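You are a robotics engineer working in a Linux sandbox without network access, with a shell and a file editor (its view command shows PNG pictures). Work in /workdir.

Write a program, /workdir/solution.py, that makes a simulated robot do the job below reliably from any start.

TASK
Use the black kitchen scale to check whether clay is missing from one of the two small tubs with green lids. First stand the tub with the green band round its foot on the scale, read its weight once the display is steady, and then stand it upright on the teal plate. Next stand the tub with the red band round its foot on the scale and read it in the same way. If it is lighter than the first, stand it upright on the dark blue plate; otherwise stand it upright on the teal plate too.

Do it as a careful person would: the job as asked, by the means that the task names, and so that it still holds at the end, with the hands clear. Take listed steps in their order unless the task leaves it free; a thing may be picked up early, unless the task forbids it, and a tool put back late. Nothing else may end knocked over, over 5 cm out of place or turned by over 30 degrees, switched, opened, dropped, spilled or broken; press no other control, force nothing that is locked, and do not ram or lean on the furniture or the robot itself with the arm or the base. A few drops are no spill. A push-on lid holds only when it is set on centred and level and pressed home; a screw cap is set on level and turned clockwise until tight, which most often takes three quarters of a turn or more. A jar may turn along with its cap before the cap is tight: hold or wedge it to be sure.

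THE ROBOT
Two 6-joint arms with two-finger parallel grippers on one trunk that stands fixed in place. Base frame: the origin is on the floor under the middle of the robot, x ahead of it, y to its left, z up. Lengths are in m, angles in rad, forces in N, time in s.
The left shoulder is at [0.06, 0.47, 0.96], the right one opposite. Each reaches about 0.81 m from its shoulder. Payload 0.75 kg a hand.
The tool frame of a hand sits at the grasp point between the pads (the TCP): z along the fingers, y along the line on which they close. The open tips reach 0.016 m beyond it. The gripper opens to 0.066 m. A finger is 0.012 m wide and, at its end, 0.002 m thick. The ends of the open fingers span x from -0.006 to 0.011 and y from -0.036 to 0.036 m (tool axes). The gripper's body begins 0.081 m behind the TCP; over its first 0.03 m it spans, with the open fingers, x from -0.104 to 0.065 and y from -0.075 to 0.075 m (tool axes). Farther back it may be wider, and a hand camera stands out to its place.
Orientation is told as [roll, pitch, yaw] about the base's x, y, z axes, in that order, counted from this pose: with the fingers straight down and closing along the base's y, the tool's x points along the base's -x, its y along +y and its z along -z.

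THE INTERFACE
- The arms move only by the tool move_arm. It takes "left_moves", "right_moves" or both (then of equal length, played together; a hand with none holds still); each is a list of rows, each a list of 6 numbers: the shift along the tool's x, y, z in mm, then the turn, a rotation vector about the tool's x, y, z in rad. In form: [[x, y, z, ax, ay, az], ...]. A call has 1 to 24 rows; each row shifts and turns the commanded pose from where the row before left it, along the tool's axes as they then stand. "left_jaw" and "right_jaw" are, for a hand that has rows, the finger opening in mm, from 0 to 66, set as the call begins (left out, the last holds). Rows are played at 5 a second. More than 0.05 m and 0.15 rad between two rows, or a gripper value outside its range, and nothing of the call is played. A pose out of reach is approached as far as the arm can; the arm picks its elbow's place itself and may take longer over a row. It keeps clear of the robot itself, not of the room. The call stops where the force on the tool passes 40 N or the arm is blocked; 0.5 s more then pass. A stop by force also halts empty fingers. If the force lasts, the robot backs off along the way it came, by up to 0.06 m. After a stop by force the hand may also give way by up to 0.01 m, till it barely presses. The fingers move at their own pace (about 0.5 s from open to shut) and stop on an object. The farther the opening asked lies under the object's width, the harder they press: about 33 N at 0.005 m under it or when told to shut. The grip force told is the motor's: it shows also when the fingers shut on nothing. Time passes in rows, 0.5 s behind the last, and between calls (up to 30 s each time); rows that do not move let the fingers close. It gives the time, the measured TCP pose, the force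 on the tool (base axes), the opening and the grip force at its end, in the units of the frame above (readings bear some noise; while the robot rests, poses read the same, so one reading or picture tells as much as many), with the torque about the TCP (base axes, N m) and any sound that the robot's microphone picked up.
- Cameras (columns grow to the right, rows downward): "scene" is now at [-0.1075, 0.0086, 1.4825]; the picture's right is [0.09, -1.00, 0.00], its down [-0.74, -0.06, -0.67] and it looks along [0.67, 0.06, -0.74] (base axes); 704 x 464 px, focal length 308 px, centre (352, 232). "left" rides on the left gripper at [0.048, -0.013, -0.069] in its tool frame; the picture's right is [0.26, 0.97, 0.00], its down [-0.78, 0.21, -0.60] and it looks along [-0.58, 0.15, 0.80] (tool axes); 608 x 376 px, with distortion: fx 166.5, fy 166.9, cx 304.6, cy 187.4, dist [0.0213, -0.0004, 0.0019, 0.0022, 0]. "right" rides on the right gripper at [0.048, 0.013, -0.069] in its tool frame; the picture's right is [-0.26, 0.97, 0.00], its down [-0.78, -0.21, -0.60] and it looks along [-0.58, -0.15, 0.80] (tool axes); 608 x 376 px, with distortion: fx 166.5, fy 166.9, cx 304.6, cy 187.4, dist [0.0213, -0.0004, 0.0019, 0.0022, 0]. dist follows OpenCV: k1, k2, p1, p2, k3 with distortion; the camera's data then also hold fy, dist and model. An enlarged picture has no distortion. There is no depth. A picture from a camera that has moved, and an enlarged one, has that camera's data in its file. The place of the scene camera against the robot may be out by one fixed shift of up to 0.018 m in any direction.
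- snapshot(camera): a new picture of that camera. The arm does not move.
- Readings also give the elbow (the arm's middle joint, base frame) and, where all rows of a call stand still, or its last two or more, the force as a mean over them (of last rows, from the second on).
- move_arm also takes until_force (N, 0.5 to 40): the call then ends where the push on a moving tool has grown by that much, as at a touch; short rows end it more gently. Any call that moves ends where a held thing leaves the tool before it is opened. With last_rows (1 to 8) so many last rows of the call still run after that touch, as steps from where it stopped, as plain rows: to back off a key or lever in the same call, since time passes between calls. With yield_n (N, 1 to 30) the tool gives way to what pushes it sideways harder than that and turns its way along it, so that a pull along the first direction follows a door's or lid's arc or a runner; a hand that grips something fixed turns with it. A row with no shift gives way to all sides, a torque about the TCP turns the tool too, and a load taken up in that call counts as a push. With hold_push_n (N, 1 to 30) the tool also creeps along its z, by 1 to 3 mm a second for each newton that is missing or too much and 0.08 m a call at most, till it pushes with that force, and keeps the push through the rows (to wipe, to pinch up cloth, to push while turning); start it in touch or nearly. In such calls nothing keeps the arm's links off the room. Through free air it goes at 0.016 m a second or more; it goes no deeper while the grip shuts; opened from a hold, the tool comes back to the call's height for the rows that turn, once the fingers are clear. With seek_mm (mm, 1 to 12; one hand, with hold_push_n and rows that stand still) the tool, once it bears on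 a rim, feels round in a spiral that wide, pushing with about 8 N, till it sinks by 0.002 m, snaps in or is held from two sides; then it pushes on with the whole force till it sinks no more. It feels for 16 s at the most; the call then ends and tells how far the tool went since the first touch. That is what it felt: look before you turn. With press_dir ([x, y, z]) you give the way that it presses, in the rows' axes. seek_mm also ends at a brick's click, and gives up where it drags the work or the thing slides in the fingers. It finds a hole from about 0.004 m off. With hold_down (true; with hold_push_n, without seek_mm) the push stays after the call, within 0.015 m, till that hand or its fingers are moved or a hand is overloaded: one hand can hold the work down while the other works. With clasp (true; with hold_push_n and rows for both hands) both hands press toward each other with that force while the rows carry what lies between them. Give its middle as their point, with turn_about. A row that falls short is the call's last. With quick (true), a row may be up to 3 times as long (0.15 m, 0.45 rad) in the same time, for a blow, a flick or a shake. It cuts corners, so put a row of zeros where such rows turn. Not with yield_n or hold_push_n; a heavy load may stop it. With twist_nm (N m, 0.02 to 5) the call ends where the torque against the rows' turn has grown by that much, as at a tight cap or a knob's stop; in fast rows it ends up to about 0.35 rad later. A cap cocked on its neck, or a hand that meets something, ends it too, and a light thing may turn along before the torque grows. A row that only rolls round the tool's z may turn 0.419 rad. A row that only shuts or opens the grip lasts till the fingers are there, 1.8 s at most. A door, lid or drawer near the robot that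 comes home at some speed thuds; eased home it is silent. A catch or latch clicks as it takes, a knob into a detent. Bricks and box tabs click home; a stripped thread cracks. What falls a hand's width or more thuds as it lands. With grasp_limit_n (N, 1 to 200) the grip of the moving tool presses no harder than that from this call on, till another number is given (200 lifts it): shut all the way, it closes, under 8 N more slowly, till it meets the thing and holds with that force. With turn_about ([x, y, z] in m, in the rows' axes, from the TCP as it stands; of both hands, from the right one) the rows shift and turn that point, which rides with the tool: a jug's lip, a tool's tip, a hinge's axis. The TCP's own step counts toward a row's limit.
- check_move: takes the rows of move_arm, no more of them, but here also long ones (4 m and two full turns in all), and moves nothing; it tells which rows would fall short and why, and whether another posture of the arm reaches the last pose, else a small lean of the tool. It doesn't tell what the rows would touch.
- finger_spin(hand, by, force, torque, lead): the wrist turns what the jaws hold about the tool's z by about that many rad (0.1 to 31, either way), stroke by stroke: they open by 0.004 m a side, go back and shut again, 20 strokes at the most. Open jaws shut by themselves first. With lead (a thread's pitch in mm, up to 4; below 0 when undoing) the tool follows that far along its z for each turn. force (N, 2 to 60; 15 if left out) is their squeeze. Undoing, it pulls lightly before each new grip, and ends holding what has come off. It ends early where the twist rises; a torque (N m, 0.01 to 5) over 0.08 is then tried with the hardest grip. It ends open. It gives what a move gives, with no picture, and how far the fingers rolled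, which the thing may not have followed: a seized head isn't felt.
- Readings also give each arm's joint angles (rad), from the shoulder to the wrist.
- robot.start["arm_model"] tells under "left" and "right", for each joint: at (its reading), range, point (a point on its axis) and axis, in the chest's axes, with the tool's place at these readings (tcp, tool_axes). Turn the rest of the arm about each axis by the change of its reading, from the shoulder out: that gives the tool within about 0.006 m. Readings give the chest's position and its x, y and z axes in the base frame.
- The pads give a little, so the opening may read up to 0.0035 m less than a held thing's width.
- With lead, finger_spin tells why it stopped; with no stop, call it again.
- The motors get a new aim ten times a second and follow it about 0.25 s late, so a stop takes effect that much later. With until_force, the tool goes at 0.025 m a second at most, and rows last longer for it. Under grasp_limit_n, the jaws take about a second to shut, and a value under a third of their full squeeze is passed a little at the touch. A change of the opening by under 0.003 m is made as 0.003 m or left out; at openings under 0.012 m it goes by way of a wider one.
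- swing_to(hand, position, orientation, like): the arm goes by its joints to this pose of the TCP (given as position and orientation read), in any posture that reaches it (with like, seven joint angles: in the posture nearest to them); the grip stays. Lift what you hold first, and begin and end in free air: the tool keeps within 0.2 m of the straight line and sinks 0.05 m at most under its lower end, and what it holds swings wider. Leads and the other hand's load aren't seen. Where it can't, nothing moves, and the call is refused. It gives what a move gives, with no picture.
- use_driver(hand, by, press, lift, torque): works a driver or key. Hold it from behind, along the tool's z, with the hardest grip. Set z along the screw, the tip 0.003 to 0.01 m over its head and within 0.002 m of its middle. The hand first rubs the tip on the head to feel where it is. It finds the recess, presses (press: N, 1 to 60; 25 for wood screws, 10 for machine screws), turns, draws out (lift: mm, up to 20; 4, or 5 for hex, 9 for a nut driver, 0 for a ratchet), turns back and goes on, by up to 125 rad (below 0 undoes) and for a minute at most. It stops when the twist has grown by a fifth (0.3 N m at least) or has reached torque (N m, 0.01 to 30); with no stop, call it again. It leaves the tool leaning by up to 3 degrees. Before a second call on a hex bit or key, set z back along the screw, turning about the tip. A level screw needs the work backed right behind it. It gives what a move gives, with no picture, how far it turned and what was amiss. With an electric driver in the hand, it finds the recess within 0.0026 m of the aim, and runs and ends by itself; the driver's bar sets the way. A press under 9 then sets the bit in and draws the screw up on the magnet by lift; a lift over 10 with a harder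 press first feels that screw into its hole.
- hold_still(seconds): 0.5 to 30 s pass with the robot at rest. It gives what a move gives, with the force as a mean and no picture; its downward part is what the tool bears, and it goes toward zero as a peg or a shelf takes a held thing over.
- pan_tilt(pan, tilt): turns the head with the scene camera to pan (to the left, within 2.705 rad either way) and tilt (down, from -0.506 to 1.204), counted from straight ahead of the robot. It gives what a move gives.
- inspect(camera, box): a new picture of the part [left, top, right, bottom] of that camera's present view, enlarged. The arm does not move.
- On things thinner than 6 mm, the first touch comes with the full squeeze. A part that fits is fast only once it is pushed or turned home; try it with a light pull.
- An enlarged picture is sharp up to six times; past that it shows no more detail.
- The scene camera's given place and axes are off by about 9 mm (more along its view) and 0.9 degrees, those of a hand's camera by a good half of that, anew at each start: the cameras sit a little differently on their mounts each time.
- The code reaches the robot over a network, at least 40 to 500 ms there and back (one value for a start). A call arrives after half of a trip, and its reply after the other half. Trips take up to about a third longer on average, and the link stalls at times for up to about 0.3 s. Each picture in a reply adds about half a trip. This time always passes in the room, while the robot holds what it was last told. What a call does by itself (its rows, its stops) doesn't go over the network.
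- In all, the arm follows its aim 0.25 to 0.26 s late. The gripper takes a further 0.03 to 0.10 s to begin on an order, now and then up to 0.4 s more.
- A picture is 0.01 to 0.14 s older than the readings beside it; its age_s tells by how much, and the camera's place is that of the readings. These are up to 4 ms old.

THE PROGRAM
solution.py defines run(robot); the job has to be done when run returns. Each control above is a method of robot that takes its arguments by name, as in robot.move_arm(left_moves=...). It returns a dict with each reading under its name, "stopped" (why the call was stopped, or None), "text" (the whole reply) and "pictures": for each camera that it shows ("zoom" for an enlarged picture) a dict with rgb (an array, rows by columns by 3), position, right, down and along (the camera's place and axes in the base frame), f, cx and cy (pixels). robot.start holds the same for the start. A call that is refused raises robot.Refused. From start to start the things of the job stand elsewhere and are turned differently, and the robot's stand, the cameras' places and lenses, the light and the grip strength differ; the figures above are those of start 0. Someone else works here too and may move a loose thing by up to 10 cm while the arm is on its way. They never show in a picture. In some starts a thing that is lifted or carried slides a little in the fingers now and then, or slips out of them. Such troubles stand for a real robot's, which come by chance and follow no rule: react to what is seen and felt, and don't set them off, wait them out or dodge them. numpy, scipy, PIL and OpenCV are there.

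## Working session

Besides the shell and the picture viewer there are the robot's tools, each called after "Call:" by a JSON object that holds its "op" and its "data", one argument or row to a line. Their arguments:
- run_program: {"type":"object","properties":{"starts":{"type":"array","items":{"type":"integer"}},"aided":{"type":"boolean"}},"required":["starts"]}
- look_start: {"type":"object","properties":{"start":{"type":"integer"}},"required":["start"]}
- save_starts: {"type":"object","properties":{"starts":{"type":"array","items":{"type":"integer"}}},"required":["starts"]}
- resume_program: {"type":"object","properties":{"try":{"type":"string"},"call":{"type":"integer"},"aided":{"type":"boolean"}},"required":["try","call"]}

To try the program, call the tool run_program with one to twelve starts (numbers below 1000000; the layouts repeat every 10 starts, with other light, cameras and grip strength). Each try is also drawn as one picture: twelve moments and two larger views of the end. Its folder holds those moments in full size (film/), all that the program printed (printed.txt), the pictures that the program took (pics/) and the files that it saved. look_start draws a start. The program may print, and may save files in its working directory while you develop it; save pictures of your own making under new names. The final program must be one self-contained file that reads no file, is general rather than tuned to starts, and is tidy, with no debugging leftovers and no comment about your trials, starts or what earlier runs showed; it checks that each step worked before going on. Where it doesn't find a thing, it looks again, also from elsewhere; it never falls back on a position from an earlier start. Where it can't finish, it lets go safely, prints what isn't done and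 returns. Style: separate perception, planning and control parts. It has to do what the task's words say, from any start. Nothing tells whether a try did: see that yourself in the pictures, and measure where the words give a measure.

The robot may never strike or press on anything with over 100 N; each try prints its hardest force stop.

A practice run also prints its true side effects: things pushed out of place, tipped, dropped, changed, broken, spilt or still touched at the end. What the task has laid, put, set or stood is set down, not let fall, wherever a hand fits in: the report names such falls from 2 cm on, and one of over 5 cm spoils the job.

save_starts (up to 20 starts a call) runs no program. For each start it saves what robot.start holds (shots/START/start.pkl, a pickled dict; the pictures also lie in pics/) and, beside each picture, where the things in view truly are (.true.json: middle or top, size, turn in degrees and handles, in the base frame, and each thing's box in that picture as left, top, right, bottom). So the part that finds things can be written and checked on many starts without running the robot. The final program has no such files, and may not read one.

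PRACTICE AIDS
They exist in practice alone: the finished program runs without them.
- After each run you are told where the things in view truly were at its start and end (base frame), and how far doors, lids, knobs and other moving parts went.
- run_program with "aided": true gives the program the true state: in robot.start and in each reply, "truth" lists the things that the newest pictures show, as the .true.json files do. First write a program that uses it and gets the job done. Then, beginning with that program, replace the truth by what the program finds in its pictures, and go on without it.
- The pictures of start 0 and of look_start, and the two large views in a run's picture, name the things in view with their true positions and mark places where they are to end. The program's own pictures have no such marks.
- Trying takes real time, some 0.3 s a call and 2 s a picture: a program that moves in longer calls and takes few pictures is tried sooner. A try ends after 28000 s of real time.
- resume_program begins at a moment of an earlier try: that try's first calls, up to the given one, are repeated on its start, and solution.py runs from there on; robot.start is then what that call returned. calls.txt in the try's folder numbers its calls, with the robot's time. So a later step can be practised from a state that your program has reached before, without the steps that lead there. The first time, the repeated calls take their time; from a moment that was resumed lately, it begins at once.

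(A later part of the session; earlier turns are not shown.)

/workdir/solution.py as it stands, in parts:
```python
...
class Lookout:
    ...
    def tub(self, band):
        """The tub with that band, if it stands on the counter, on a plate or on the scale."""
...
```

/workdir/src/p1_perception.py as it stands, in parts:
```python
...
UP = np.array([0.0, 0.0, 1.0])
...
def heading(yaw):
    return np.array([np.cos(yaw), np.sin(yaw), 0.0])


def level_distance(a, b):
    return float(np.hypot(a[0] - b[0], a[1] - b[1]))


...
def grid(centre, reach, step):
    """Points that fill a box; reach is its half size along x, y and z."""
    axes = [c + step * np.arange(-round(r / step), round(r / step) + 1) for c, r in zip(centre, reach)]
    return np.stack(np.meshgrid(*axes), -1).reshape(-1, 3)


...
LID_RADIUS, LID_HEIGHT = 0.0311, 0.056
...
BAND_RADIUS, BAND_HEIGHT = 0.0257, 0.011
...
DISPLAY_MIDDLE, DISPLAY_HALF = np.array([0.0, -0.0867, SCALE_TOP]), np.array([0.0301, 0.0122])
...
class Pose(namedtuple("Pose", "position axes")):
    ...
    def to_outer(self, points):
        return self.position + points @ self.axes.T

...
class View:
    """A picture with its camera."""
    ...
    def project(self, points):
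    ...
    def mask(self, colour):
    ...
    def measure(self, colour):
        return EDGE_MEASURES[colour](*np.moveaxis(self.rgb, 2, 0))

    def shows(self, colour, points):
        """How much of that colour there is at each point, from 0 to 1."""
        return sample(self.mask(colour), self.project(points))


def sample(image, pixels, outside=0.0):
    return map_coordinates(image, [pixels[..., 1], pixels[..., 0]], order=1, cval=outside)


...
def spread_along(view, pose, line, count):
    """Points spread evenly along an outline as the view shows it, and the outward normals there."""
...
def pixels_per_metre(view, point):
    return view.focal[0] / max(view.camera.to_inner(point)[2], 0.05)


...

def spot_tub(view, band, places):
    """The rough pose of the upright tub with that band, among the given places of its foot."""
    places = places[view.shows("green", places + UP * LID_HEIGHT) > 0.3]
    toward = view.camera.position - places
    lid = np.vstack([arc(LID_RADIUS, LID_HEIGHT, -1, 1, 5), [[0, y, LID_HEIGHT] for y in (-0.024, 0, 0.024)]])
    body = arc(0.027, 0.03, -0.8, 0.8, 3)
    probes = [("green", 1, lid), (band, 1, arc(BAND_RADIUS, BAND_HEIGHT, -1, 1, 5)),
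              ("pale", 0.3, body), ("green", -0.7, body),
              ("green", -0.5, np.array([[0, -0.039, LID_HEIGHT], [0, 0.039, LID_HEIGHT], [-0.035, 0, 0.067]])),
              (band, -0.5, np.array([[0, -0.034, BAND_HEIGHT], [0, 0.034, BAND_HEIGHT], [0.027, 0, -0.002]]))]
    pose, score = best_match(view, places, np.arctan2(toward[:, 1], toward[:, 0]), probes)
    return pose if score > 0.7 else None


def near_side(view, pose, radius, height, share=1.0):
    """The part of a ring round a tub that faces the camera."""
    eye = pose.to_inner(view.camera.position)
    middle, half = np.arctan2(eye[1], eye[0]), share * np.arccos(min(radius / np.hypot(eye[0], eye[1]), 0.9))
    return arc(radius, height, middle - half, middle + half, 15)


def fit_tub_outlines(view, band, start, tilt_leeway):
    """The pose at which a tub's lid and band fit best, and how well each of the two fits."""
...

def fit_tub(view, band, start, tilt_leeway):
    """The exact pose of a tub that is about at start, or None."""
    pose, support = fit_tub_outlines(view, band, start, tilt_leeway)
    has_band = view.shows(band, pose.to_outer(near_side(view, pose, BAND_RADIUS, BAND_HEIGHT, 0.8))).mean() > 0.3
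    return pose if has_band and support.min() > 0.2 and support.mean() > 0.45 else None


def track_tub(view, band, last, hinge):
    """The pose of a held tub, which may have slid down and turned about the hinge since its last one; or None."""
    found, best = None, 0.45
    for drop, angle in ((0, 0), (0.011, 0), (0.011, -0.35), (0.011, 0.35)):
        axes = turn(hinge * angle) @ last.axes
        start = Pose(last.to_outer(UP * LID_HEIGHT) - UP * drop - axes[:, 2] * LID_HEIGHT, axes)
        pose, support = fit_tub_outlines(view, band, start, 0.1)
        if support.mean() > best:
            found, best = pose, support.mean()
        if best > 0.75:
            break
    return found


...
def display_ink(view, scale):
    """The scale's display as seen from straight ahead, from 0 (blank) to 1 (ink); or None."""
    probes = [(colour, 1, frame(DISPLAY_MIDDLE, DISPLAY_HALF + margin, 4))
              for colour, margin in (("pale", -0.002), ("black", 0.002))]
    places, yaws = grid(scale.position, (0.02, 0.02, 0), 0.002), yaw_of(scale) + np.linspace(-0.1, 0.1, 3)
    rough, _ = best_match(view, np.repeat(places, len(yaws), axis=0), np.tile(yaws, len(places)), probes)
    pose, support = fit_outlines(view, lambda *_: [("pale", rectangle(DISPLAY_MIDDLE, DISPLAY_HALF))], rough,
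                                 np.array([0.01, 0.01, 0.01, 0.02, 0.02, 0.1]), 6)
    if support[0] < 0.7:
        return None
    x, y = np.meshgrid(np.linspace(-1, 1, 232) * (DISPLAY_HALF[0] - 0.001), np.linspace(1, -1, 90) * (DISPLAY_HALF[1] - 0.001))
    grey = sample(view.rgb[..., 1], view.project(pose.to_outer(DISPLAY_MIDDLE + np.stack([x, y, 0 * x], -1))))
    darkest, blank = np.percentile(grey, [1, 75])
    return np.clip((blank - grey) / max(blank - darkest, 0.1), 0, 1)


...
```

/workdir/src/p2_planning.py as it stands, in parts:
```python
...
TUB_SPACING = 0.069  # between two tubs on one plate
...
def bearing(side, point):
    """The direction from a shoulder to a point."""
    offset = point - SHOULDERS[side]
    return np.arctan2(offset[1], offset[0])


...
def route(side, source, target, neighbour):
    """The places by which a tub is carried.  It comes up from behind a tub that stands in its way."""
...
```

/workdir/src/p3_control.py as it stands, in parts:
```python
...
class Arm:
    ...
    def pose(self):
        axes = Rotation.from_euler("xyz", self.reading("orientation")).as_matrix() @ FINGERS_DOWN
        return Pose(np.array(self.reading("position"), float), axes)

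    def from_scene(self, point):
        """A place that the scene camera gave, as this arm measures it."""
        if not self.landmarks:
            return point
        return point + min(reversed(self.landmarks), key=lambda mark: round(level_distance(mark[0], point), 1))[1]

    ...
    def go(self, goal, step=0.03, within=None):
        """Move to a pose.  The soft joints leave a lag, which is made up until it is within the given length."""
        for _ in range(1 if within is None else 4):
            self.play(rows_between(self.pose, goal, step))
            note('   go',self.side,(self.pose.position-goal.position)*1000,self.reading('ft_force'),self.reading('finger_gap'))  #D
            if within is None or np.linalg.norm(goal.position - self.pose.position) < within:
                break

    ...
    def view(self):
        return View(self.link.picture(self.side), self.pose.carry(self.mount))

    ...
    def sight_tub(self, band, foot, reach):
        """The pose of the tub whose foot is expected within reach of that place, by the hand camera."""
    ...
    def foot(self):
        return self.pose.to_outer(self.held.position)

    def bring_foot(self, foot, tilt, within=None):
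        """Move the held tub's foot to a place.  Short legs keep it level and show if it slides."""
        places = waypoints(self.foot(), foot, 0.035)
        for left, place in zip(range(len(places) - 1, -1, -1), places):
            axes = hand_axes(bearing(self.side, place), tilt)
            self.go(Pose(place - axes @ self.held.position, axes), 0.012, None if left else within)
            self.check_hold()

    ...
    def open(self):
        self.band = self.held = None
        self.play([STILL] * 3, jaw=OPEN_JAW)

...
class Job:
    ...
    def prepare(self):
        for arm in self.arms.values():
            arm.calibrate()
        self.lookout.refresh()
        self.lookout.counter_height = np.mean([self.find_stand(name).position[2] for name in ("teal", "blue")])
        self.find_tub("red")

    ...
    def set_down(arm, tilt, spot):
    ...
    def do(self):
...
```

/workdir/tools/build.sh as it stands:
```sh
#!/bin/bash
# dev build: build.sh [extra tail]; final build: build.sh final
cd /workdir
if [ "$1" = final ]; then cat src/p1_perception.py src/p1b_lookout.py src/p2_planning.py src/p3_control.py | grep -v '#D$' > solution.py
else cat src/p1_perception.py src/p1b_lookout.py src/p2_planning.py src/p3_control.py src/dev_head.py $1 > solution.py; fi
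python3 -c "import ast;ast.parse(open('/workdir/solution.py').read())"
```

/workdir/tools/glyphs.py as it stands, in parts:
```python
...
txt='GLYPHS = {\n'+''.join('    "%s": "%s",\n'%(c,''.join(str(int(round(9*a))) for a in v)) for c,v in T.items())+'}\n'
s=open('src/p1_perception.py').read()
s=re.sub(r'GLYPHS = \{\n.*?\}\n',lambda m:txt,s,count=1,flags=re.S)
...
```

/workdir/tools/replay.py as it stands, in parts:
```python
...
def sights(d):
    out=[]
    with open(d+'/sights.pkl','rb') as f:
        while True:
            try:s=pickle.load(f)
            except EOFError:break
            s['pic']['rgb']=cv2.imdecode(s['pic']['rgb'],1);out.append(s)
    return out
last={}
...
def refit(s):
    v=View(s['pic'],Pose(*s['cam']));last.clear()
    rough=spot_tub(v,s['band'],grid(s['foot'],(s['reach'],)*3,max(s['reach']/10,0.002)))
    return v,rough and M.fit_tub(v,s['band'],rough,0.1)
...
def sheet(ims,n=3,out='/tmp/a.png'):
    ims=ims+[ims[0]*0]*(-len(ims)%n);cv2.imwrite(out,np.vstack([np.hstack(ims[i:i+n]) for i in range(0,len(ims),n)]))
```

Call:
{"op": "run_program", "data": {
  "starts": [54,55]
}}

```text
start 54: the program ran to its end; ended at 306 s after 246 calls; force stops 0; side effects: none; picture: runs/015_start54/film.png
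truly, at the start (base frame, m): modelling clay tub middle [0.43, 0.19, 0.929], turned 90.0 degrees; kitchen scale pan top [0.48, 0.012, 0.918], turned 180.0 degrees; side plate middle [0.419, 0.384, 0.911], turned -89.0 degrees; modelling clay tub middle [0.43, -0.12, 0.929], turned 90.0 degrees; side plate middle [0.48, -0.25, 0.911], turned 90.0 degrees; lid middle [0.43, 0.19, 0.956], turned 90.0 degrees; lid middle [0.43, -0.12, 0.956], turned 90.0 degrees; kitchen scale tare button middle [0.425, 0.116, 0.919], slid to -0.0 (shut 0.0, open 0.002); kitchen scale middle [0.48, 0.03, 0.909], turned 180.0 degrees; rice cooker heat dial middle [0.633, 0.11, 0.952], turned to 210.0 degrees (shut 210.0, open 0.0); slow cooker heat dial middle [0.633, -0.32, 0.952], turned to 210.0 degrees (shut 210.0, open 0.0)
truly, at the end (base frame, m): modelling clay tub middle [0.422, 0.384, 0.934], turned 112.0 degrees; kitchen scale pan top [0.48, 0.012, 0.918], turned 180.0 degrees; side plate middle [0.419, 0.384, 0.911], turned -89.0 degrees; modelling clay tub middle [0.486, -0.251, 0.934], turned 74.0 degrees; side plate middle [0.48, -0.25, 0.911], turned 90.0 degrees; lid middle [0.422, 0.384, 0.961], turned 112.0 degrees; crust crumb middle [0.445, -0.58, 0.903], turned 165.0 degrees; crust crumb middle [0.46, -0.625, 0.903], turned 50.0 degrees; crust crumb middle [0.49, -0.6, 0.903], turned 100.0 degrees; side plate middle [0.485, -0.45, 0.911], turned 90.0 degrees; sponge middle [0.46, 0.67, 0.916]; kitchen scale tare button middle [0.425, 0.116, 0.919], slid to -0.0 (shut 0.0, open 0.002); crust crumb middle [0.505, -0.64, 0.903], turned -140.0 degrees; stirring stick middle [0.416, -0.75, 0.904], turned 90.0 degrees; mixer bowl middle [0.65, 0.502, 1.016], turned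 -90.0 degrees; stand mixer beater middle [0.65, 0.52, 1.031], turned to 0.0 degrees (shut 0.0, open 180.0)
truly, parts that move: kitchen scale tare button slides from 0 (shut) to 2 (open) mm: -0 at the start, -0 to -0 on the way, -0 at the end; rice cooker heat dial turns from 210 (shut) to 0 (open) degrees: 210 at the start, 210 to 210 on the way, 210 at the end; slow cooker heat dial turns from 210 (shut) to 0 (open) degrees: 210 at the start, 210 to 210 on the way, 210 at the end; stand mixer head turns from 0 (shut) to 50 (open) degrees: -0 at the start, -0 to -0 on the way, -0 at the end; stand mixer beater turns from 0 (shut) to 180 (open) degrees: 0 at the start, 0 to 0 on the way, 0 at the end; dishwasher start button slides from 0 (shut) to 2 (open) mm: -0 at the start, -0 to -0 on the way, -0 at the end; utensil drawer slides from 0 (shut) to 390 (open) mm: 0 at the start, 0 to 0 on the way, 0 at the end; left top counter drawer slides from 0 (shut) to 390 (open) mm: 0 at the start, 0 to 0 on the way, 0 at the end
The green-banded tub weighs 106 g.
The red-banded tub weighs 36 g.
Done: the green-banded tub stands on the teal plate, and the red-banded one on the blue plate.

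start 55: the program ran to its end; ended at 305 s after 267 calls; force stops 0; side effects: none; picture: runs/015_start55/film.png
truly, at the start (base frame, m): modelling clay tub middle [0.38, 0.24, 0.929], turned 90.0 degrees; kitchen scale pan top [0.43, 0.062, 0.918], turned 180.0 degrees; side plate middle [0.373, 0.4, 0.911], turned -88.0 degrees; modelling clay tub middle [0.38, -0.07, 0.929], turned 90.0 degrees; side plate middle [0.43, -0.2, 0.911], turned 90.0 degrees; lid middle [0.38, 0.24, 0.956], turned 90.0 degrees; lid middle [0.38, -0.07, 0.956], turned 90.0 degrees; kitchen scale tare button middle [0.375, 0.166, 0.919], slid to -0.0 (shut 0.0, open 0.002); kitchen scale middle [0.43, 0.08, 0.909], turned 180.0 degrees; rice cooker heat dial middle [0.583, 0.16, 0.952], turned to 210.0 degrees (shut 210.0, open 0.0); slow cooker heat dial middle [0.583, -0.27, 0.952], turned to 210.0 degrees (shut 210.0, open 0.0); rice cooker lid middle [0.713, 0.16, 1.115], turned -90.0 degrees; side plate middle [0.435, -0.4, 0.911], turned 90.0 degrees; rice cooker middle [0.713, 0.16, 0.995], turned -90.0 degrees; utensil drawer middle [0.531, -0.028, 0.745], slid to 0.0 (shut 0.0, open 0.39)
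truly, at the end (base frame, m): modelling clay tub middle [0.37, 0.396, 0.934], turned 109.0 degrees; kitchen scale pan top [0.43, 0.062, 0.918], turned -180.0 degrees; side plate middle [0.373, 0.4, 0.911], turned -88.0 degrees; modelling clay tub middle [0.436, -0.201, 0.934], turned 84.0 degrees; side plate middle [0.43, -0.2, 0.911], turned 90.0 degrees; lid middle [0.37, 0.396, 0.961], turned 109.0 degrees; crust crumb middle [0.395, -0.53, 0.903], turned 165.0 degrees; crust crumb middle [0.41, -0.575, 0.903], turned 50.0 degrees; crust crumb middle [0.44, -0.55, 0.903], turned 100.0 degrees; stirring stick middle [0.366, -0.7, 0.904], turned 90.0 degrees; crust crumb middle [0.455, -0.59, 0.903], turned -140.0 degrees; sponge middle [0.41, 0.72, 0.916]; side plate middle [0.435, -0.4, 0.911], turned 90.0 degrees; cereal bowl middle [0.45, -0.75, 0.929], turned 90.0 degrees; stand mixer beater middle [0.6, 0.57, 1.031], turned to 0.0 degrees (shut 0.0, open 180.0); mixer bowl middle [0.6, 0.552, 1.016], turned -90.0 degrees
truly, parts that move: kitchen scale tare button slides from 0 (shut) to 2 (open) mm: -0 at the start, -0 to -0 on the way, -0 at the end; rice cooker heat dial turns from 210 (shut) to 0 (open) degrees: 210 at the start, 210 to 210 on the way, 210 at the end; slow cooker heat dial turns from 210 (shut) to 0 (open) degrees: 210 at the start, 210 to 210 on the way, 210 at the end; utensil drawer slides from 0 (shut) to 390 (open) mm: 0 at the start, 0 to 0 on the way, 0 at the end; stand mixer beater turns from 0 (shut) to 180 (open) degrees: 0 at the start, 0 to 0 on the way, 0 at the end; stand mixer head turns from 0 (shut) to 50 (open) degrees: -0 at the start, -0 to -0 on the way, -0 at the end; sandwich press plate turns from 0 (shut) to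 100 (open) degrees: -0 at the start, -0 to -0 on the way, -0 at the end; left top counter drawer slides from 0 (shut) to 390 (open) mm: 0 at the start, 0 to 0 on the way, 0 at the end
The green-banded tub weighs 106 g.
The red-banded tub weighs 36 g.
Done: the green-banded tub stands on the teal plate, and the red-banded one on the blue plate.
```

```bash
cd /workdir; python3 tools/brief.py runs/015_* | cut -c1-150
```

```text
## 015_start54  106 g. |  36 g. | Done blue plate.
   looks [4, 4, 4, 4] gaps [58, 58, 58, 58] set [[3,-5,0],[3,-1,1],[1,4,3],[0,0,0]]
## 015_start55  106 g. |  36 g. | Done blue plate.
       hold (([14.2, -0.2, -3.8]), ([-11.4,  -3.2])) 0.0599
   RIGHTING -10.2 45.4
   SEARCH green-banded tub
   SEARCH green-banded tub
   looks [5, 4, 4, 4] gaps [58, 58, 58, 58] set [[1,-2,-2],[0,0,2],[-1,-3,7],[0,0,2]]
```

```bash
cd /workdir; grep -n '====\|SEARCH' runs/015_start55/log.txt | cut -c1-110; grep -n -B6 -A1 'pan_tilt' runs/015_start55/calls.txt | cut -c1-110 | head -24; ls runs/015_start55/pics | grep 'png' | tail -22 | tr '\n' ' '
```

```text
1:==== green scale tub [377.6 242.5 908.1] to spot [-54.5 178.7 -17.4] lean 0.0 t 11.3
56:==== green scale tub [426.5  60.8 926.5] to spot [-5.2 -2.8  0.8] lean 0.2 t 83.1
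60:==== green teal tub [426.6  60.8 926.3] to spot [  54.1 -342.8   14.3] lean 0.3 t 90.5
117:SEARCH green-banded tub
118:SEARCH green-banded tub
119:==== green teal tub [368.2 397.1 911.5] to spot [-4.3 -4.6  1.2] lean 0.1 t 171.6
120:==== red scale tub [374.5 -69.8 907.8] to spot [ -56.5 -131.6  -16.8] lean 0.2 t 171.6
166:==== red scale tub [428.9  62.3 925.4] to spot [-2.5  0.4  1.3] lean 0.2 t 231.2
170:==== red blue tub [428.8  62.2 925.5] to spot [  3.7 263.1  14.2] lean 0.2 t 238.5
221:==== red blue tub [ 429.5 -201.1  912.7] to spot [ 4.3 -0.2  1.4] lean 0.3 t 302.1
222:==== green teal tub [368.2 397.1 911.5] to spot [-4.3 -4.7  1.2] lean 0.1 t 302.1
136-136 162.6 s move_arm
137-137 164.6 s move_arm
138-138 164.9 s snapshot
139-139 165.4 s inspect
140-140 165.9 s inspect
141-141 166.4 s inspect
142:142 168.0 s pan_tilt
143-143 168.4 s snapshot
144-144 168.9 s inspect
145-145 169.4 s inspect
146-146 169.9 s inspect
147:147 171.6 s pan_tilt
148-148 171.9 s snapshot
244_right.png 246_right.png 248_right.png 250_right.png 256_right.png 258_right.png 260_right.png 262_right.png 264_right.png 266_right.png 268_right.png 271_right.png 273_right.png 274_scene.png 275_zoom.png 278_right.png 291_scene.png 292_zoom.png 293_zoom.png 294_scene.png 295_zoom.png 296_zoom.png 
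```

```bash
cd /workdir; cat > tools/zooms.py <<'EOF'
import sys,glob,json;sys.path[:0]=['/workdir/tools']
from replay import *
def load(f):
    p=json.load(open(f[:-3]+'json'));p['rgb']=cv2.imread(f)[...,::-1];return View(p)
def draw(v):
    im=(v.rgb*255).astype(np.uint8).copy()
    if last:
        for key,col in (('start',(0,255,255)),('pose',(255,0,255))):
            for c,l in last['outlines'](v,last[key]):
                p,_=spread_along(v,last[key],l,40 if key=='pose' else 20)
                for u in v.project(last[key].to_outer(p)):cv2.circle(im,tuple(np.round(u).astype(int).tolist()),2,col,-1)
    return im[:,120:584,::-1]
if __name__=='__main__':
    band=sys.argv[1];ims=[]
    for f in sys.argv[2:]:
        v=load(f);last.clear()
        a=v.camera.axes@np.append(((v.size/2-0.5)-v.centre)/v.focal,1);c=v.camera.position+a*(0.94-v.camera.position[2])/a[2]
        r=spot_tub(v,band,grid([c[0],c[1],0.91],(0.03,0.03,0.01),0.0025));t=r and M.fit_tub(v,band,r,0.04)
        print(f[-12:],c*1000,r and r.position*1000,t and t.position*1000,last.get('sup'));ims.append(draw(v))
    sheet(ims,3)
EOF
ls runs/015_start55/pics | grep png | awk -F_ '$1>=148 && $1<=170' | tr '\n' ' '
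```

```text
160_scene.png 161_zoom.png 162_zoom.png 163_zoom.png 165_scene.png 166_zoom.png 167_zoom.png 168_zoom.png 170_scene.png 
```

```bash
cd /workdir; P=runs/015_start55/pics; python3 tools/zooms.py green $P/161_zoom.png $P/162_zoom.png $P/171_zoom.png
```

```text
161_zoom.png [373.1 399.8 940. ] [373.1 402.3 912.5] None [1.  0.9]
162_zoom.png [388.6 -70.8 940. ] [381.1 -70.8 915. ] None [0.4 0.4]
171_zoom.png [371.6 402.  940. ] [371.6 399.5 912.5] [368.2 397.1 911.5] [1.  0.9]
```

View /tmp/a.png

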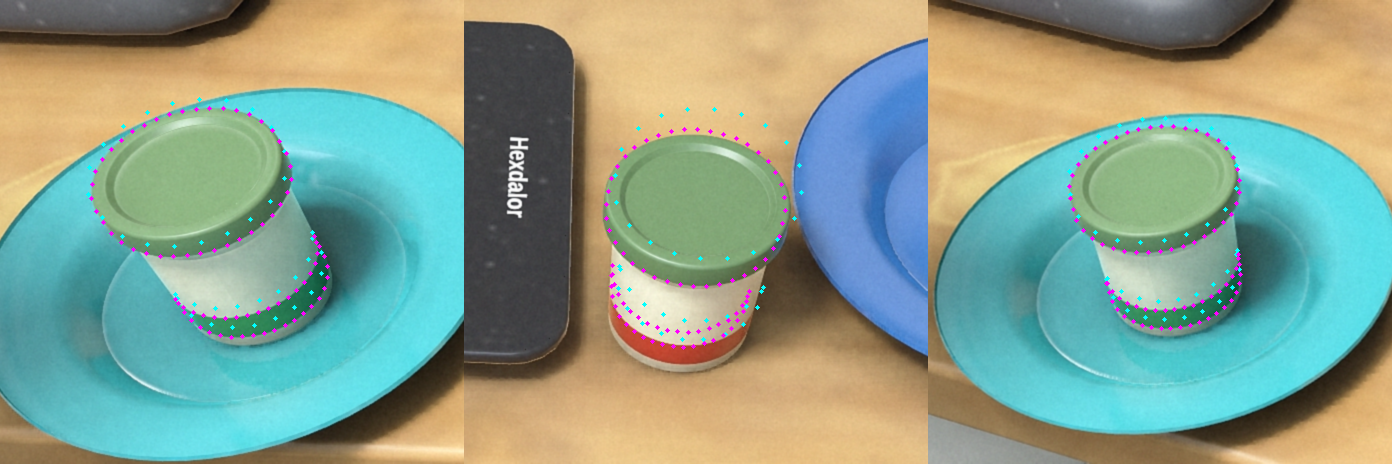

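```bash
cd /workdir; python3 - <<'EOF'
s=open('src/p1_perception.py').read()
old=s[s.index("    has_band = view.shows(band"):s.index("def track_tub(")]
s=s.replace(old,'''    if support.min() > 0.2 and support.mean() > 0.45 and band_contrast(view, band, pose) > 0.06:
        return pose
    return None


''')
s=s.replace('''def fit_tub(view''','''def band_contrast(view, band, pose):
    """How much more of that colour a tub has at its band than at the bare wall above it."""
    rings = (pose.to_outer(near_side(view, pose, BAND_RADIUS, height, 0.7)) for height in (BAND_HEIGHT, 0.023))
    at_band, at_wall = (np.median(sample(view.measure(band), view.project(ring))) for ring in rings)
    return at_band - at_wall


def fit_tub(view''')
open('src/p1_perception.py','w').write(s)
EOF
cat > /tmp/t7.py <<'EOF'
import sys,glob;sys.path[:0]=['/workdir/tools']
from zooms import *
from multiprocessing import Pool
def job(d):
    out=[]
    for f in sorted(glob.glob(d+'/pics/*_zoom.png')):
        v=load(f)
        a=v.camera.axes@np.append(((v.size/2-0.5)-v.centre)/v.focal,1);c=v.camera.position+a*(0.94-v.camera.position[2])/a[2]
        w=v.size[1]/pixels_per_metre(v,c)
        if v.mask('green').mean()<0.02 or w>0.235: continue
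        R={}
        for band in ('green','red'):
            last.clear();r=spot_tub(v,band,grid([c[0],c[1],0.91],(0.03,0.03,0.01),0.0025))
            if r:
                p,sup=M.fit_tub_outlines(v,band,r,0.04);R[band]=(band_contrast(v,band,p),sup.min(),sup.mean())
        if R: out.append(('scene',f,R))
    for i,s in enumerate(sights(d)):
        if abs(s['reach']-0.02)<1e-6 or i%2: continue
        v,t=refit(s)
        if last: out.append(('hand',d+str(i),{s['band']:(band_contrast(v,s['band'],last['pose']),last['sup'].min(),last['sup'].mean())}))
    return out
with Pool(2) as p: A=sum(p.map(job,sorted(glob.glob('runs/01[1-5]_*')+glob.glob('runs/009_*'))),[])
np.set_printoptions(precision=2)
for kind in ('scene','hand'):
  for band in ('green','red'):
    B=[a for a in A if a[0]==kind and band in a[2]]
    right=np.array([a[2][band] for a in B if max(a[2],key=lambda b:a[2][b][0])==band and a[2][band][2]>0.55]);wrong=np.array([a[2][band] for a in B if max(a[2],key=lambda b:a[2][b][0])!=band])
    print(kind,band,len(B),len(right),'right min',right.min(0),'p5',np.percentile(right,5,axis=0),'| wrong max',len(wrong),wrong.max(0) if len(wrong) else '')
    for a in B:
        if max(a[2],key=lambda b:a[2][b][0])==band and a[2][band][2]<=0.55: print('   weak',a[1][5:],np.array(a[2][band]))
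EOF
python3 /tmp/t7.py 2>&1 | tail -30
```

```text
scene green 363 187 right min [0.06 0.55 0.64] p5 [0.1  0.82 0.83] | wrong max 173 [0.28 0.83 0.84]
   weak 009_start5/pics/120_zoom.png [0.12 0.4  0.53]
   weak 013_start46/pics/175_zoom.png [-0.    0.    0.16]
   weak 014_start48/pics/305_zoom.png [-0.01  0.    0.23]
scene red 362 168 right min [0.17 0.77 0.82] p5 [0.26 0.88 0.92] | wrong max 189 [0.02 0.4  0.61]
   weak 012_start32/pics/016_zoom.png [0.04 0.07 0.21]
   weak 013_start46/pics/135_zoom.png [0.39 0.17 0.25]
   weak 013_start46/pics/147_zoom.png [0.39 0.22 0.28]
   weak 015_start55/pics/163_zoom.png [0.06 0.1  0.11]
   weak 015_start55/pics/168_zoom.png [0.05 0.08 0.21]
hand green 185 185 right min [0.1  0.38 0.61] p5 [0.18 0.82 0.85] | wrong max 0 
hand red 150 150 right min [0.16 0.62 0.78] p5 [0.2  0.79 0.84] | wrong max 0 
```

```bash
cd /workdir; python3 - <<'EOF'
s=open('/tmp/t7.py').read()
s=s[:s.index("for kind in")]+'''
import pickle;pickle.dump(A,open('/tmp/A.pkl','wb'))
B=[a for a in A if a[0]=='scene' and 'green' in a[2] and a[2]['green'][2]>0.45 and a[2]['green'][1]>0.2]
B.sort(key=lambda a:a[2]['green'][0])
for a in B:
    g=a[2]['green'];r=a[2].get('red',(0,0,0))
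    if 0.02<g[0]<0.095 or (g[0]>0.02 and r[0]>0.1): print(a[1][5:],np.array(g),np.array(r))
'''
open('/tmp/t8.py','w').write(s)
EOF
python3 /tmp/t8.py 2>&1 | tail -24
```

```text
014_start48/pics/325_zoom.png [0.06 0.55 0.64] [0.   0.25 0.38]
014_start51/pics/342_zoom.png [0.06 0.65 0.7 ] [0.01 0.23 0.38]
011_start25/pics/145_zoom.png [0.09 0.92 0.93] [-0.11  0.33  0.49]
013_start46/pics/135_zoom.png [0.12 0.83 0.84] [0.39 0.17 0.25]
```

```bash
cd /workdir; sed -i 's/band_contrast(view, band, pose) > 0.06/band_contrast(view, band, pose) > 0.04/' src/p1_perception.py; tools/build.sh final; python3 -m pyflakes solution.py 2>&1 | head; awk 'length>120{print FILENAME": "FNR": "length}' solution.py; grep -n 'note(\|dev_' solution.py; wc -l solution.py; sed -n '/^# Planning/,$p' solution.py
```

```text
python3.13: No module named pyflakes
solution.py: 403: 127
968 solution.py
# Planning
# ======================================================================================

SHOULDERS = {"left": np.array([0.06, 0.47, 0.96]), "right": np.array([0.06, -0.47, 0.96])}
FINGERS_DOWN = np.diag([-1.0, 1.0, -1.0])
HAND_LENGTH = 0.2  # from the wrist to the grasp point
EASY_REACH, FULL_REACH = 0.555, 0.59  # from the shoulder to the wrist
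# Tilts of the fingers, forward from straight down, each with the stretch up to which it is chosen.
TILTS = ((0.63, EASY_REACH), (0.70, EASY_REACH), (0.77, EASY_REACH), (0.84, FULL_REACH), (0.91, FULL_REACH),
         (0.98, FULL_REACH))
TILT_LIMITS = (0.3, 0.98)  # for righting a tub that has turned in the fingers
LID_IN_HAND = np.array([-0.001, 0.0, -0.014])  # the fingers gape widest behind their tips
# The hand's stops on its way to a grip, by how far behind and above it they lie.  The near ones come
# with the error that is allowed there along the tool's axes.
STAND_OFF, FIRST_STOP = (0.11, 0.11), (0.085, 0.055)
APPROACH = (((0.045, 0.015), (0.012, 0.005, 0.012)),
            ((0.022, 0.004), (0.008, 0.002, 0.008)),
            ((0.010, 0.000), (0.006, 0.002, 0.007)),
            ((0.000, 0.000), (0.0035, 0.002, 0.005)))
CARRY_HEIGHT = 0.038  # of a tub's foot over the counter: clear of rims, yet low
TUB_SPACING = 0.069  # between two tubs on one plate


def hand_axes(yaw, tilt):
    return Rotation.from_euler("ZY", [yaw, -tilt]).as_matrix() @ FINGERS_DOWN


def bearing(side, point):
    """The direction from a shoulder to a point."""
    offset = point - SHOULDERS[side]
    return np.arctan2(offset[1], offset[0])


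def rest_pose(side, tilt=0.6, height=1.08):
    """A pose out of the scene camera's way."""
    yaw = 0.3 * np.sign(SHOULDERS[side][1])
    return Pose(np.append((SHOULDERS[side] + 0.24 * heading(yaw))[:2], height), hand_axes(yaw, tilt))


def grip_pose(lid, yaw, tilt, behind=0.0, above=0.0):
    """The hand's pose when it holds a lid that is at the given point, or is still short of it."""
    axes = hand_axes(yaw, tilt)
    return Pose(lid - axes @ LID_IN_HAND - behind * heading(yaw) + above * UP, axes)


def stretch(side, foot, tilt):
    """How far from the shoulder the wrist is when the hand carries a tub over that place."""
    hand = grip_pose(foot + UP * (LID_HEIGHT + 0.025), bearing(side, foot), tilt)
    return np.linalg.norm(hand.to_outer(-HAND_LENGTH * UP) - SHOULDERS[side])


def plan_carry(source, target):
    """The arm and the least tilt with which both places are in reach, or None."""
    for tilt, limit in TILTS:
        need, side = min((max(stretch(side, source, tilt), stretch(side, target, tilt)), side) for side in SHOULDERS)
        if need <= limit:
            return side, tilt
    return None


def reachable_tilt(side, foot, wanted):
    """The tilt nearest to the wanted one with which the hand can set a tub on that place."""
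    tilts = np.linspace(*TILT_LIMITS, 30)
    tilts = [tilt for tilt in tilts[:-1] if stretch(side, foot, tilt) <= FULL_REACH] + [tilts[-1]]
    return min(tilts, key=lambda tilt: abs(tilt - wanted))


def route(side, source, target, neighbour):
    """The places by which a tub is carried.  It comes up from behind a tub that stands in its way."""
    if neighbour is not None:
        passes = min(level_distance(place, neighbour) for place in np.linspace(source, target, 40))
        if passes < TUB_SPACING + 0.02:
            back = -heading(bearing(side, neighbour))
            behind = min(np.linspace(source, target, 40), key=lambda place: level_distance(place, neighbour))
            return [behind + (0.11 - (behind - neighbour) @ back) * back, target]
    return [target]


def waypoints(start, end, leg):
    """Evenly spaced places on the straight way from start to end, that far apart at most."""
    return np.linspace(start, end, 1 + int(np.ceil(max(np.linalg.norm(end - start) / leg, 1))))[1:]


def rows_between(start, goal, step):
    """Rows that lead straight from one pose to another, in steps of that length at most."""
    shift = goal.position - start.position
    spin = Rotation.from_matrix(start.axes.T @ goal.axes).as_rotvec()
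    if np.linalg.norm(spin) < 0.02:
        spin = np.zeros(3)
    count = int(np.ceil(max(np.linalg.norm(shift) / step, np.linalg.norm(spin) / min(4 * step, 0.12), 1)))
    return [[*map(float, 1000 * shift @ start.axes @ turn(spin * k / count) / count), *map(float, spin / count)]
            for k in range(count)]


# ======================================================================================
# Control
# ======================================================================================

OPEN_JAW = 66  # mm
GRIP_FORCE, SETTING_FORCE = 15, 2  # N
STILL = [0.0] * 6
ATTEMPTS = 8


class Setback(Exception):
    """A step didn't work; it may be tried again after a fresh look."""


class Stuck(Exception):
    """The job can't be finished."""


class Link:
    """The robot's controls and its newest readings."""

    def __init__(self, robot):
        self.robot = robot
        self.readings = robot.start

    def move(self, **orders):
        try:
            self.readings = self.robot.move_arm(**orders)
        except self.robot.Refused as refusal:
            raise Setback(f"a move was refused ({refusal})") from refusal
        if self.readings["stopped"]:
            raise Setback(f"a move was stopped ({self.readings['stopped']})")

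    def wait(self, seconds):
        self.readings = self.robot.hold_still(seconds=seconds)

    def turn_head(self, pan, tilt):
        self.readings = self.robot.pan_tilt(pan=pan, tilt=tilt)

    def picture(self, camera):
        return self.robot.snapshot(camera=camera)["pictures"][camera]

    def enlarged(self, camera, box):
        return self.robot.inspect(camera=camera, box=[int(edge) for edge in box])["pictures"]["zoom"]


class Arm:
    """One arm with its gripper and hand camera."""

    def __init__(self, link, side):
        self.link, self.side = link, side
        self.first_picture = link.robot.start["pictures"].get(side) or link.picture(side)
        self.mount = self.pose.inverse().carry(camera_pose(self.first_picture))
        self.landmarks = []  # places by the scene camera, each with what this arm's own measure adds to it
        self.band = None  # of the held tub
        self.held = self.gripped = None  # its pose in tool axes: now, and as it was picked up

    def reading(self, name):
        return self.link.readings[f"{self.side}_{name}"]

    @property
    def pose(self):
        axes = Rotation.from_euler("xyz", self.reading("orientation")).as_matrix() @ FINGERS_DOWN
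        return Pose(np.array(self.reading("position"), float), axes)

    def from_scene(self, point):
        """A place that the scene camera gave, as this arm measures it."""
        if not self.landmarks:
            return point
        return point + min(reversed(self.landmarks), key=lambda mark: round(level_distance(mark[0], point), 1))[1]

    def play(self, rows, jaw=None, **limits):
        grip = {} if jaw is None else {f"{self.side}_jaw": jaw}
        for first in range(0, len(rows), 24):
            self.link.move(**{f"{self.side}_moves": rows[first:first + 24]}, **grip, **limits)

    def go(self, goal, step=0.03, within=None):
        """Move to a pose.  The soft joints leave a lag, which is made up until it is within the given length."""
        for _ in range(1 if within is None else 4):
            self.play(rows_between(self.pose, goal, step))
            if within is None or np.linalg.norm(goal.position - self.pose.position) < within:
                break

    def shift(self, offset, step=0.015):
        self.go(Pose(self.pose.position + offset, self.pose.axes), step)

    def view(self):
        return View(self.link.picture(self.side), self.pose.carry(self.mount))

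    def calibrate(self):
        """Find how the camera truly sits on the hand, from the open fingers against changing backgrounds."""
        pictures = [self.first_picture]
        for tilt, height in ((0.0, 1.12), (0.6, 1.08), (1.2, 1.18), (0.3, 1.15)):
            self.play(rows_between(self.pose, rest_pose(self.side, tilt, height), 0.04), jaw=OPEN_JAW)
            pictures.append(self.link.picture(self.side))
            found = len(pictures) > 2 and calibrate_hand_camera(pictures, self.mount)
            if found:
                self.mount = found
                return
        raise Stuck(f"the {self.side} camera doesn't show the fingers")

    def sight_tub(self, band, foot, reach):
        """The pose of the tub whose foot is expected within reach of that place, by the hand camera."""
        view = self.view()
        rough = spot_tub(view, band, grid(foot, (reach, reach, reach), max(reach / 10, 0.002)))
        tub = rough and fit_tub(view, band, rough, 0.1)
        if tub is None or np.abs(tub.to_outer(UP * LID_HEIGHT) - UP * LID_HEIGHT - foot).max() > reach:
            raise Setback(f"the {band}-banded tub isn't where it was")
        return tub

    def draw_near(self, seen, tilt):
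        """Bring the hand to its first stop, well clear of a tub that the scene camera has seen at that place."""
        lid = self.from_scene(seen) + UP * LID_HEIGHT
        self.go(grip_pose(lid, bearing(self.side, lid), tilt, *STAND_OFF), 0.04)
        self.go(grip_pose(lid, bearing(self.side, lid), tilt, *FIRST_STOP), 0.012)

    def close_in(self, band, foot, tilt):
        """Bring the open fingers round a tub's lid, looking at every stop.  Gives the tub's pose."""
        lid = self.sight_tub(band, foot, 0.05).to_outer(UP * LID_HEIGHT)
        yaw = bearing(self.side, lid)
        for stop, allowed in APPROACH:
            for attempt in range(6):
                goal = grip_pose(lid, yaw, tilt, *stop)
                share = 1 if attempt < 2 else 0.6  # whole corrections can swing to and fro
                self.go(Pose(goal.position * share + self.pose.position * (1 - share), goal.axes), 0.012)
                tub = self.sight_tub(band, lid - UP * LID_HEIGHT, 0.016)
                lid = tub.to_outer(UP * LID_HEIGHT)
                miss = self.pose.to_inner(grip_pose(lid, yaw, tilt, *stop).position)
                if np.all(np.abs(miss) < np.multiply(allowed, 1 + 0.1 * attempt)):
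                    break
            else:
                raise Setback("the hand doesn't line up with the tub")
        return tub

    def pick(self, band, seen, tilt):
        """Grip the tub whose foot the scene camera has seen at that place."""
        tub = self.close_in(band, self.from_scene(seen), tilt)
        self.landmarks.append((seen, tub.to_outer(UP * LID_HEIGHT) - UP * LID_HEIGHT - seen))
        self.band = band
        self.held = self.gripped = self.pose.inverse().carry(tub)
        self.play([STILL] * 5, jaw=0, grasp_limit_n=GRIP_FORCE)
        self.check_hold()

    def grips(self):
        return self.held is not None and 0.053 < self.reading("finger_gap") < 0.0635

    def check_hold(self):
        """Feel that the tub is still in the fingers, and look how it sits there now."""
        if not self.grips():
            raise Setback("the tub isn't in the fingers")
        view = self.view()
        tub = track_tub(view, self.band, self.pose.carry(self.held), self.pose.axes[:, 1])
        if tub is not None:
            self.held = self.pose.inverse().carry(tub)

    def turn_in_hand(self):
        """By how much the hand's tilt has to grow for the held tub to be as upright as it stood."""
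        now, before = (np.arctan2(-pose.axes[0, 2], -pose.axes[2, 2]) for pose in (self.held, self.gripped))
        return now - before

    def foot(self):
        return self.pose.to_outer(self.held.position)

    def bring_foot(self, foot, tilt, within=None):
        """Move the held tub's foot to a place.  Short legs keep it level and show if it slides."""
        places = waypoints(self.foot(), foot, 0.035)
        for left, place in zip(range(len(places) - 1, -1, -1), places):
            axes = hand_axes(bearing(self.side, place), tilt)
            self.go(Pose(place - axes @ self.held.position, axes), 0.012, None if left else within)
            self.check_hold()

    def lower(self, surface):
        """Lower the held tub until it stands on a surface that is about at the given height."""
        down = [float(part) for part in -UP @ self.pose.axes]
        for attempt in range(8):
            before = self.foot()[2]
            self.play([STILL] * 14, hold_push_n=SETTING_FORCE, press_dir=down)
            if attempt and before - self.foot()[2] < 0.0015:
                self.shift(0.008 * UP)  # takes the push off, but is too little to lift the tub
                if self.foot()[2] - surface < 0.022:
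                    return
                break
        raise Setback("the tub doesn't come to rest where it should")

    def open(self):
        self.band = self.held = None
        self.play([STILL] * 3, jaw=OPEN_JAW)

    def let_go(self):
        """Open the fingers and draw back level, so that they clear the lid."""
        start = self.pose
        self.open()
        back = 0.008 * UP - 0.055 * heading(bearing(self.side, start.position))
        for place in waypoints(start.position + 0.003 * UP, start.position + back, 0.012):
            self.go(Pose(place, start.axes), 0.006)

    def back_out(self):
        """Open the fingers and rise straight up, since a tub may be anywhere near them."""
        self.open()
        self.shift(0.06 * UP, 0.01)

    def rest(self):
        """Rise clear of the things on the counter and leave the scene camera's view."""
        rest = rest_pose(self.side)
        if level_distance(self.pose.position, rest.position) > 0.03:
            rise = max(rest.position[2] - 0.02 - self.pose.position[2], 0)
            self.shift(rise * UP - 0.03 * heading(bearing(self.side, self.pose.position)), 0.03)
        self.go(rest, 0.04)


class Job:
    """The steps of the job, each checked and repeated if need be."""

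    HEAD_TURNS = ((0.0, 0.85), (0.35, 0.8), (-0.35, 0.8), (0.0, 0.65), (0.0, 0.85))

    def __init__(self, robot):
        self.link = Link(robot)
        self.lookout = Lookout(self.link)
        self.arms = {side: Arm(self.link, side) for side in SHOULDERS}
        self.stands = {}  # the last seen poses of the scale and the plates
        self.tubs = {}  # the last seen places of the tubs' feet
        self.to_do = ["weighing the green-banded tub", "standing it on the teal plate",
                      "weighing the red-banded tub", "standing it on its plate", "the last check"]

    def search(self, name, find):
        """Find a thing in the newest picture, or else with the head turned other ways."""
        found = find()
        for head_turn in self.HEAD_TURNS:
            if found is not None:
                break
            self.link.turn_head(*head_turn)
            self.lookout.refresh()
            found = find()
        if found is None:
            raise Stuck(f"the {name} can't be found")
        return found

    def see_stand(self, name, near=None):
        pose = self.lookout.scale(near) if name == "scale" else self.lookout.plate(name, near)
        if pose is not None:
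            self.stands[name] = pose
        return pose

    def find_stand(self, name):
        return self.search(name if name == "scale" else f"{name} plate", lambda: self.see_stand(name))

    def find_tub(self, band):
        tub = self.search(f"{band}-banded tub", lambda: self.lookout.tub(band))
        self.tubs[band] = tub.position
        return tub

    def spot_on(self, name, aside=0.0):
        """Where a tub's foot belongs on the scale or on a plate."""
        if name == "scale":
            return self.stands[name].to_outer(PAN_MIDDLE)
        return self.stands[name].position + UP * PLATE_FLOOR + aside

    def prepare(self):
        for arm in self.arms.values():
            arm.calibrate()
        self.lookout.refresh()
        self.lookout.counter_height = np.mean([self.find_stand(name).position[2] for name in ("teal", "blue")])
        self.find_tub("red")

    def hover(self, arm, tilt, spot):
        """Bring the held tub over a place that the scene camera gave."""
        place = arm.from_scene(np.append(spot[:2], self.lookout.counter_height + CARRY_HEIGHT))
        place[2] += BAND_RADIUS * abs(np.sin(arm.turn_in_hand()))
        neighbour = self.tubs.get("red" if arm.band == "green" else "green")
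        for place in route(arm.side, arm.foot(), place, None if neighbour is None else arm.from_scene(neighbour)):
            arm.bring_foot(place, tilt)

    def carry(self, arm, tilt, band, name, aside):
        """Carry a tub to the scale or a plate, and set it down once that is seen to be under it."""
        source = self.tubs[band]
        arm.draw_near(source, tilt)
        self.lookout.refresh()
        tub = self.lookout.tub(band)
        if tub is not None and level_distance(tub.position, source) > 0.012:
            raise Setback(f"the {band}-banded tub has been moved")
        arm.pick(band, source, tilt)
        arm.bring_foot(arm.foot() + UP * (self.lookout.counter_height + CARRY_HEIGHT - source[2]), tilt, 0.005)
        for _ in range(4):
            spot = self.spot_on(name, aside)
            self.hover(arm, tilt, spot)
            self.lookout.refresh()
            if self.see_stand(name, self.stands[name]) is None:
                raise Setback("the place for the tub is out of sight")
            if level_distance(self.spot_on(name, aside), spot) < 0.012:
                return self.set_down(arm, tilt, spot)
            if stretch(arm.side, self.spot_on(name), tilt) > FULL_REACH:
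                break
        raise Setback("the place for the tub has moved away")

    @staticmethod
    def set_down(arm, tilt, spot):
        if abs(arm.turn_in_hand()) > 0.08:
            tilt = reachable_tilt(arm.side, spot, tilt + arm.turn_in_hand())
            arm.bring_foot(arm.foot(), tilt)
        spot = arm.from_scene(spot)
        arm.bring_foot(spot + 0.015 * UP, tilt, 0.005)
        arm.lower(spot[2])
        arm.let_go()

    def recover(self, arm, tilt, source):
        """After a setback: put a tub that is still held back where it was, and let go."""
        self.link.wait(0.5)
        for _ in range(2):
            try:
                if not arm.grips():
                    return arm.back_out()
                self.hover(arm, tilt, source)
                return self.set_down(arm, tilt, source)
            except Setback as setback:
                print(f"While putting the tub back, {setback}.")
        raise Stuck("the tub can't be put back")

    def stand(self, band, name, aside=0.0, within=0.025):
        """See to it that a tub stands upright on the scale or on a plate, that far aside of its middle."""
        for attempt in range(ATTEMPTS + 1):
            self.lookout.refresh()
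            tub = self.find_tub(band)
            self.find_stand(name)
            spot = self.spot_on(name, aside)
            if level_distance(tub.position, spot) < within and lean_of(tub) < 0.15:
                return
            plan = plan_carry(tub.position, spot)
            if plan is None or attempt == ATTEMPTS:
                raise Stuck(f"the {band}-banded tub " + ("doesn't get to its place" if plan else "is out of reach"))
            arm, tilt = self.arms[plan[0]], plan[1]
            try:
                self.carry(arm, tilt, band, name, aside)
            except Setback as setback:
                print(f"Looking again, because {setback}.")
                self.recover(arm, tilt, tub.position)
            arm.rest()

    def weigh(self, band):
        """Stand a tub on the scale and read the display once it has shown the same three times running."""
        for _ in range(3):
            self.stand(band, "scale")
            readings = []
            for _ in range(8):
                self.link.wait(1.0)
                readings.append(self.lookout.grams(self.stands["scale"]))
                if readings[-1] and readings[-3:] == [readings[-1]] * 3:
                    print(f"The {band}-banded tub weighs {readings[-1]} g.")
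                    return readings[-1]
        raise Stuck("the display shows no steady weight")

    def share_teal_plate(self):
        """Move the first tub to the far side of its plate, and stand the second one in front of it."""
        plate = self.spot_on("teal")
        side = min(SHOULDERS, key=lambda side: level_distance(SHOULDERS[side], plate))
        away = TUB_SPACING * heading(bearing(side, plate))
        self.stand("green", "teal", away / 2, 0.009)
        self.stand("red", "teal", (self.tubs["green"] - self.spot_on("teal")) * [1, 1, 0] - away, 0.015)

    def do(self):
        self.prepare()
        first = self.weigh("green")
        self.to_do.pop(0)
        self.stand("green", "teal")
        self.to_do.pop(0)
        second = self.weigh("red")
        self.to_do.pop(0)
        plate = "blue" if second < first else "teal"
        if plate == "blue":
            self.stand("red", plate)
        else:
            self.share_teal_plate()
        self.to_do.pop(0)
        self.stand("green", "teal", within=0.05)
        print(f"Done: the green-banded tub stands on the teal plate, and the red-banded one on the {plate} plate.")

    def give_up(self):
        """Set down what is still held, right where it is, and draw the hands back."""
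        for arm in self.arms.values():
            with suppress(Setback):
                if arm.grips():
                    arm.lower(arm.foot()[2])
            with suppress(Setback):
                arm.back_out()
                arm.rest()


def run(robot):
    job = Job(robot)
    try:
        job.do()
    except (Stuck, Setback, robot.Refused) as trouble:
        job.give_up()
        print(f"Stopped, because {trouble}. Not done: {'; '.join(job.to_do)}.")
```

```bash
cd /workdir; python3 - <<'EOF'
s=open('src/p1_perception.py').read()
s=s.replace('''    x, y = np.meshgrid(np.linspace(-1, 1, 232) * (DISPLAY_HALF[0] - 0.001), np.linspace(1, -1, 90) * (DISPLAY_HALF[1] - 0.001))
''','''    half = DISPLAY_HALF - 0.001
    x, y = np.meshgrid(np.linspace(-half[0], half[0], 232), np.linspace(half[1], -half[1], 90))
''')
s=s.replace('''def spot_tub(view''','''def lid_of(tub):
    return tub.to_outer(UP * LID_HEIGHT)


def spot_tub(view''',1)
s=s.replace("last.to_outer(UP * LID_HEIGHT)","lid_of(last)")
open('src/p1_perception.py','w').write(s)

s=open('src/p2_planning.py').read()
a=s.index("    if neighbour is not None:");b=s.index("def waypoints")
s=s[:a]+'''    closest = min(np.linspace(source, target, 40), key=lambda place: level_distance(place, neighbour))
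    if level_distance(closest, neighbour) > TUB_SPACING + 0.02:
        return [target]
    back = -heading(bearing(side, neighbour))
    return [closest + (0.11 - (closest - neighbour) @ back) * back, target]


'''+s[b:]
open('src/p2_planning.py','w').write(s)

s=open('src/p3_control.py').read()
s=s.replace("self.sight_tub(band, foot, 0.05).to_outer(UP * LID_HEIGHT)","lid_of(self.sight_tub(band, foot, 0.05))")
s=s.replace("tub.to_outer(UP * LID_HEIGHT)","lid_of(tub)")
s=s.replace('''        for left, place in zip(range(len(places) - 1, -1, -1), places):
''','''        for leg, place in enumerate(places, 1):
''').replace("None if left else within","within if leg == len(places) else None")
s=s.replace('''        neighbour = self.tubs.get("red" if arm.band == "green" else "green")
        for place in route(arm.side, arm.foot(), place, None if neighbour is None else arm.from_scene(neighbour)):
            arm.bring_foot(place, tilt)
''','''        neighbour = arm.from_scene(self.tubs["red" if arm.band == "green" else "green"])
        for stop in route(arm.side, arm.foot(), place, neighbour):
            arm.bring_foot(stop, tilt)
''')
s=s.replace('''    def prepare(self):
''','''    def prepare(self):
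        """Calibrate the hand cameras, and learn the counter's height and where the second tub stands."""
''')
s=s.replace('''    def set_down(arm, tilt, spot):
''','''    def set_down(arm, tilt, spot):
        """Right the held tub if it has turned in the fingers, stand it on that place and let go."""
''')
s=s.replace('''    def do(self):
        self.prepare()
''','''    def do(self):
        """Take the steps in their order, striking each off the list once it is seen to be done."""
        self.prepare()
''')
open('src/p3_control.py','w').write(s)
EOF
tools/build.sh final; awk 'length>120{print FNR": "length}' solution.py; python3 - <<'EOF'
import ast,re,collections
s=open('/workdir/solution.py').read();t=ast.parse(s)
names=[n.name for n in ast.walk(t) if isinstance(n,(ast.FunctionDef,ast.ClassDef))]+[x.id for n in t.body if isinstance(n,ast.Assign) for y in n.targets for x in ast.walk(y) if isinstance(x,ast.Name)]+[a.asname or a.name for n in t.body if isinstance(n,(ast.Import,ast.ImportFrom)) for a in n.names]
print('unused:',[n for n in set(names) if len(re.findall(r'\b'+n+r'\b',s))<2])
EOF
cp solution.py /tmp/final_v1.py
```

```text
unused: ['run']
```

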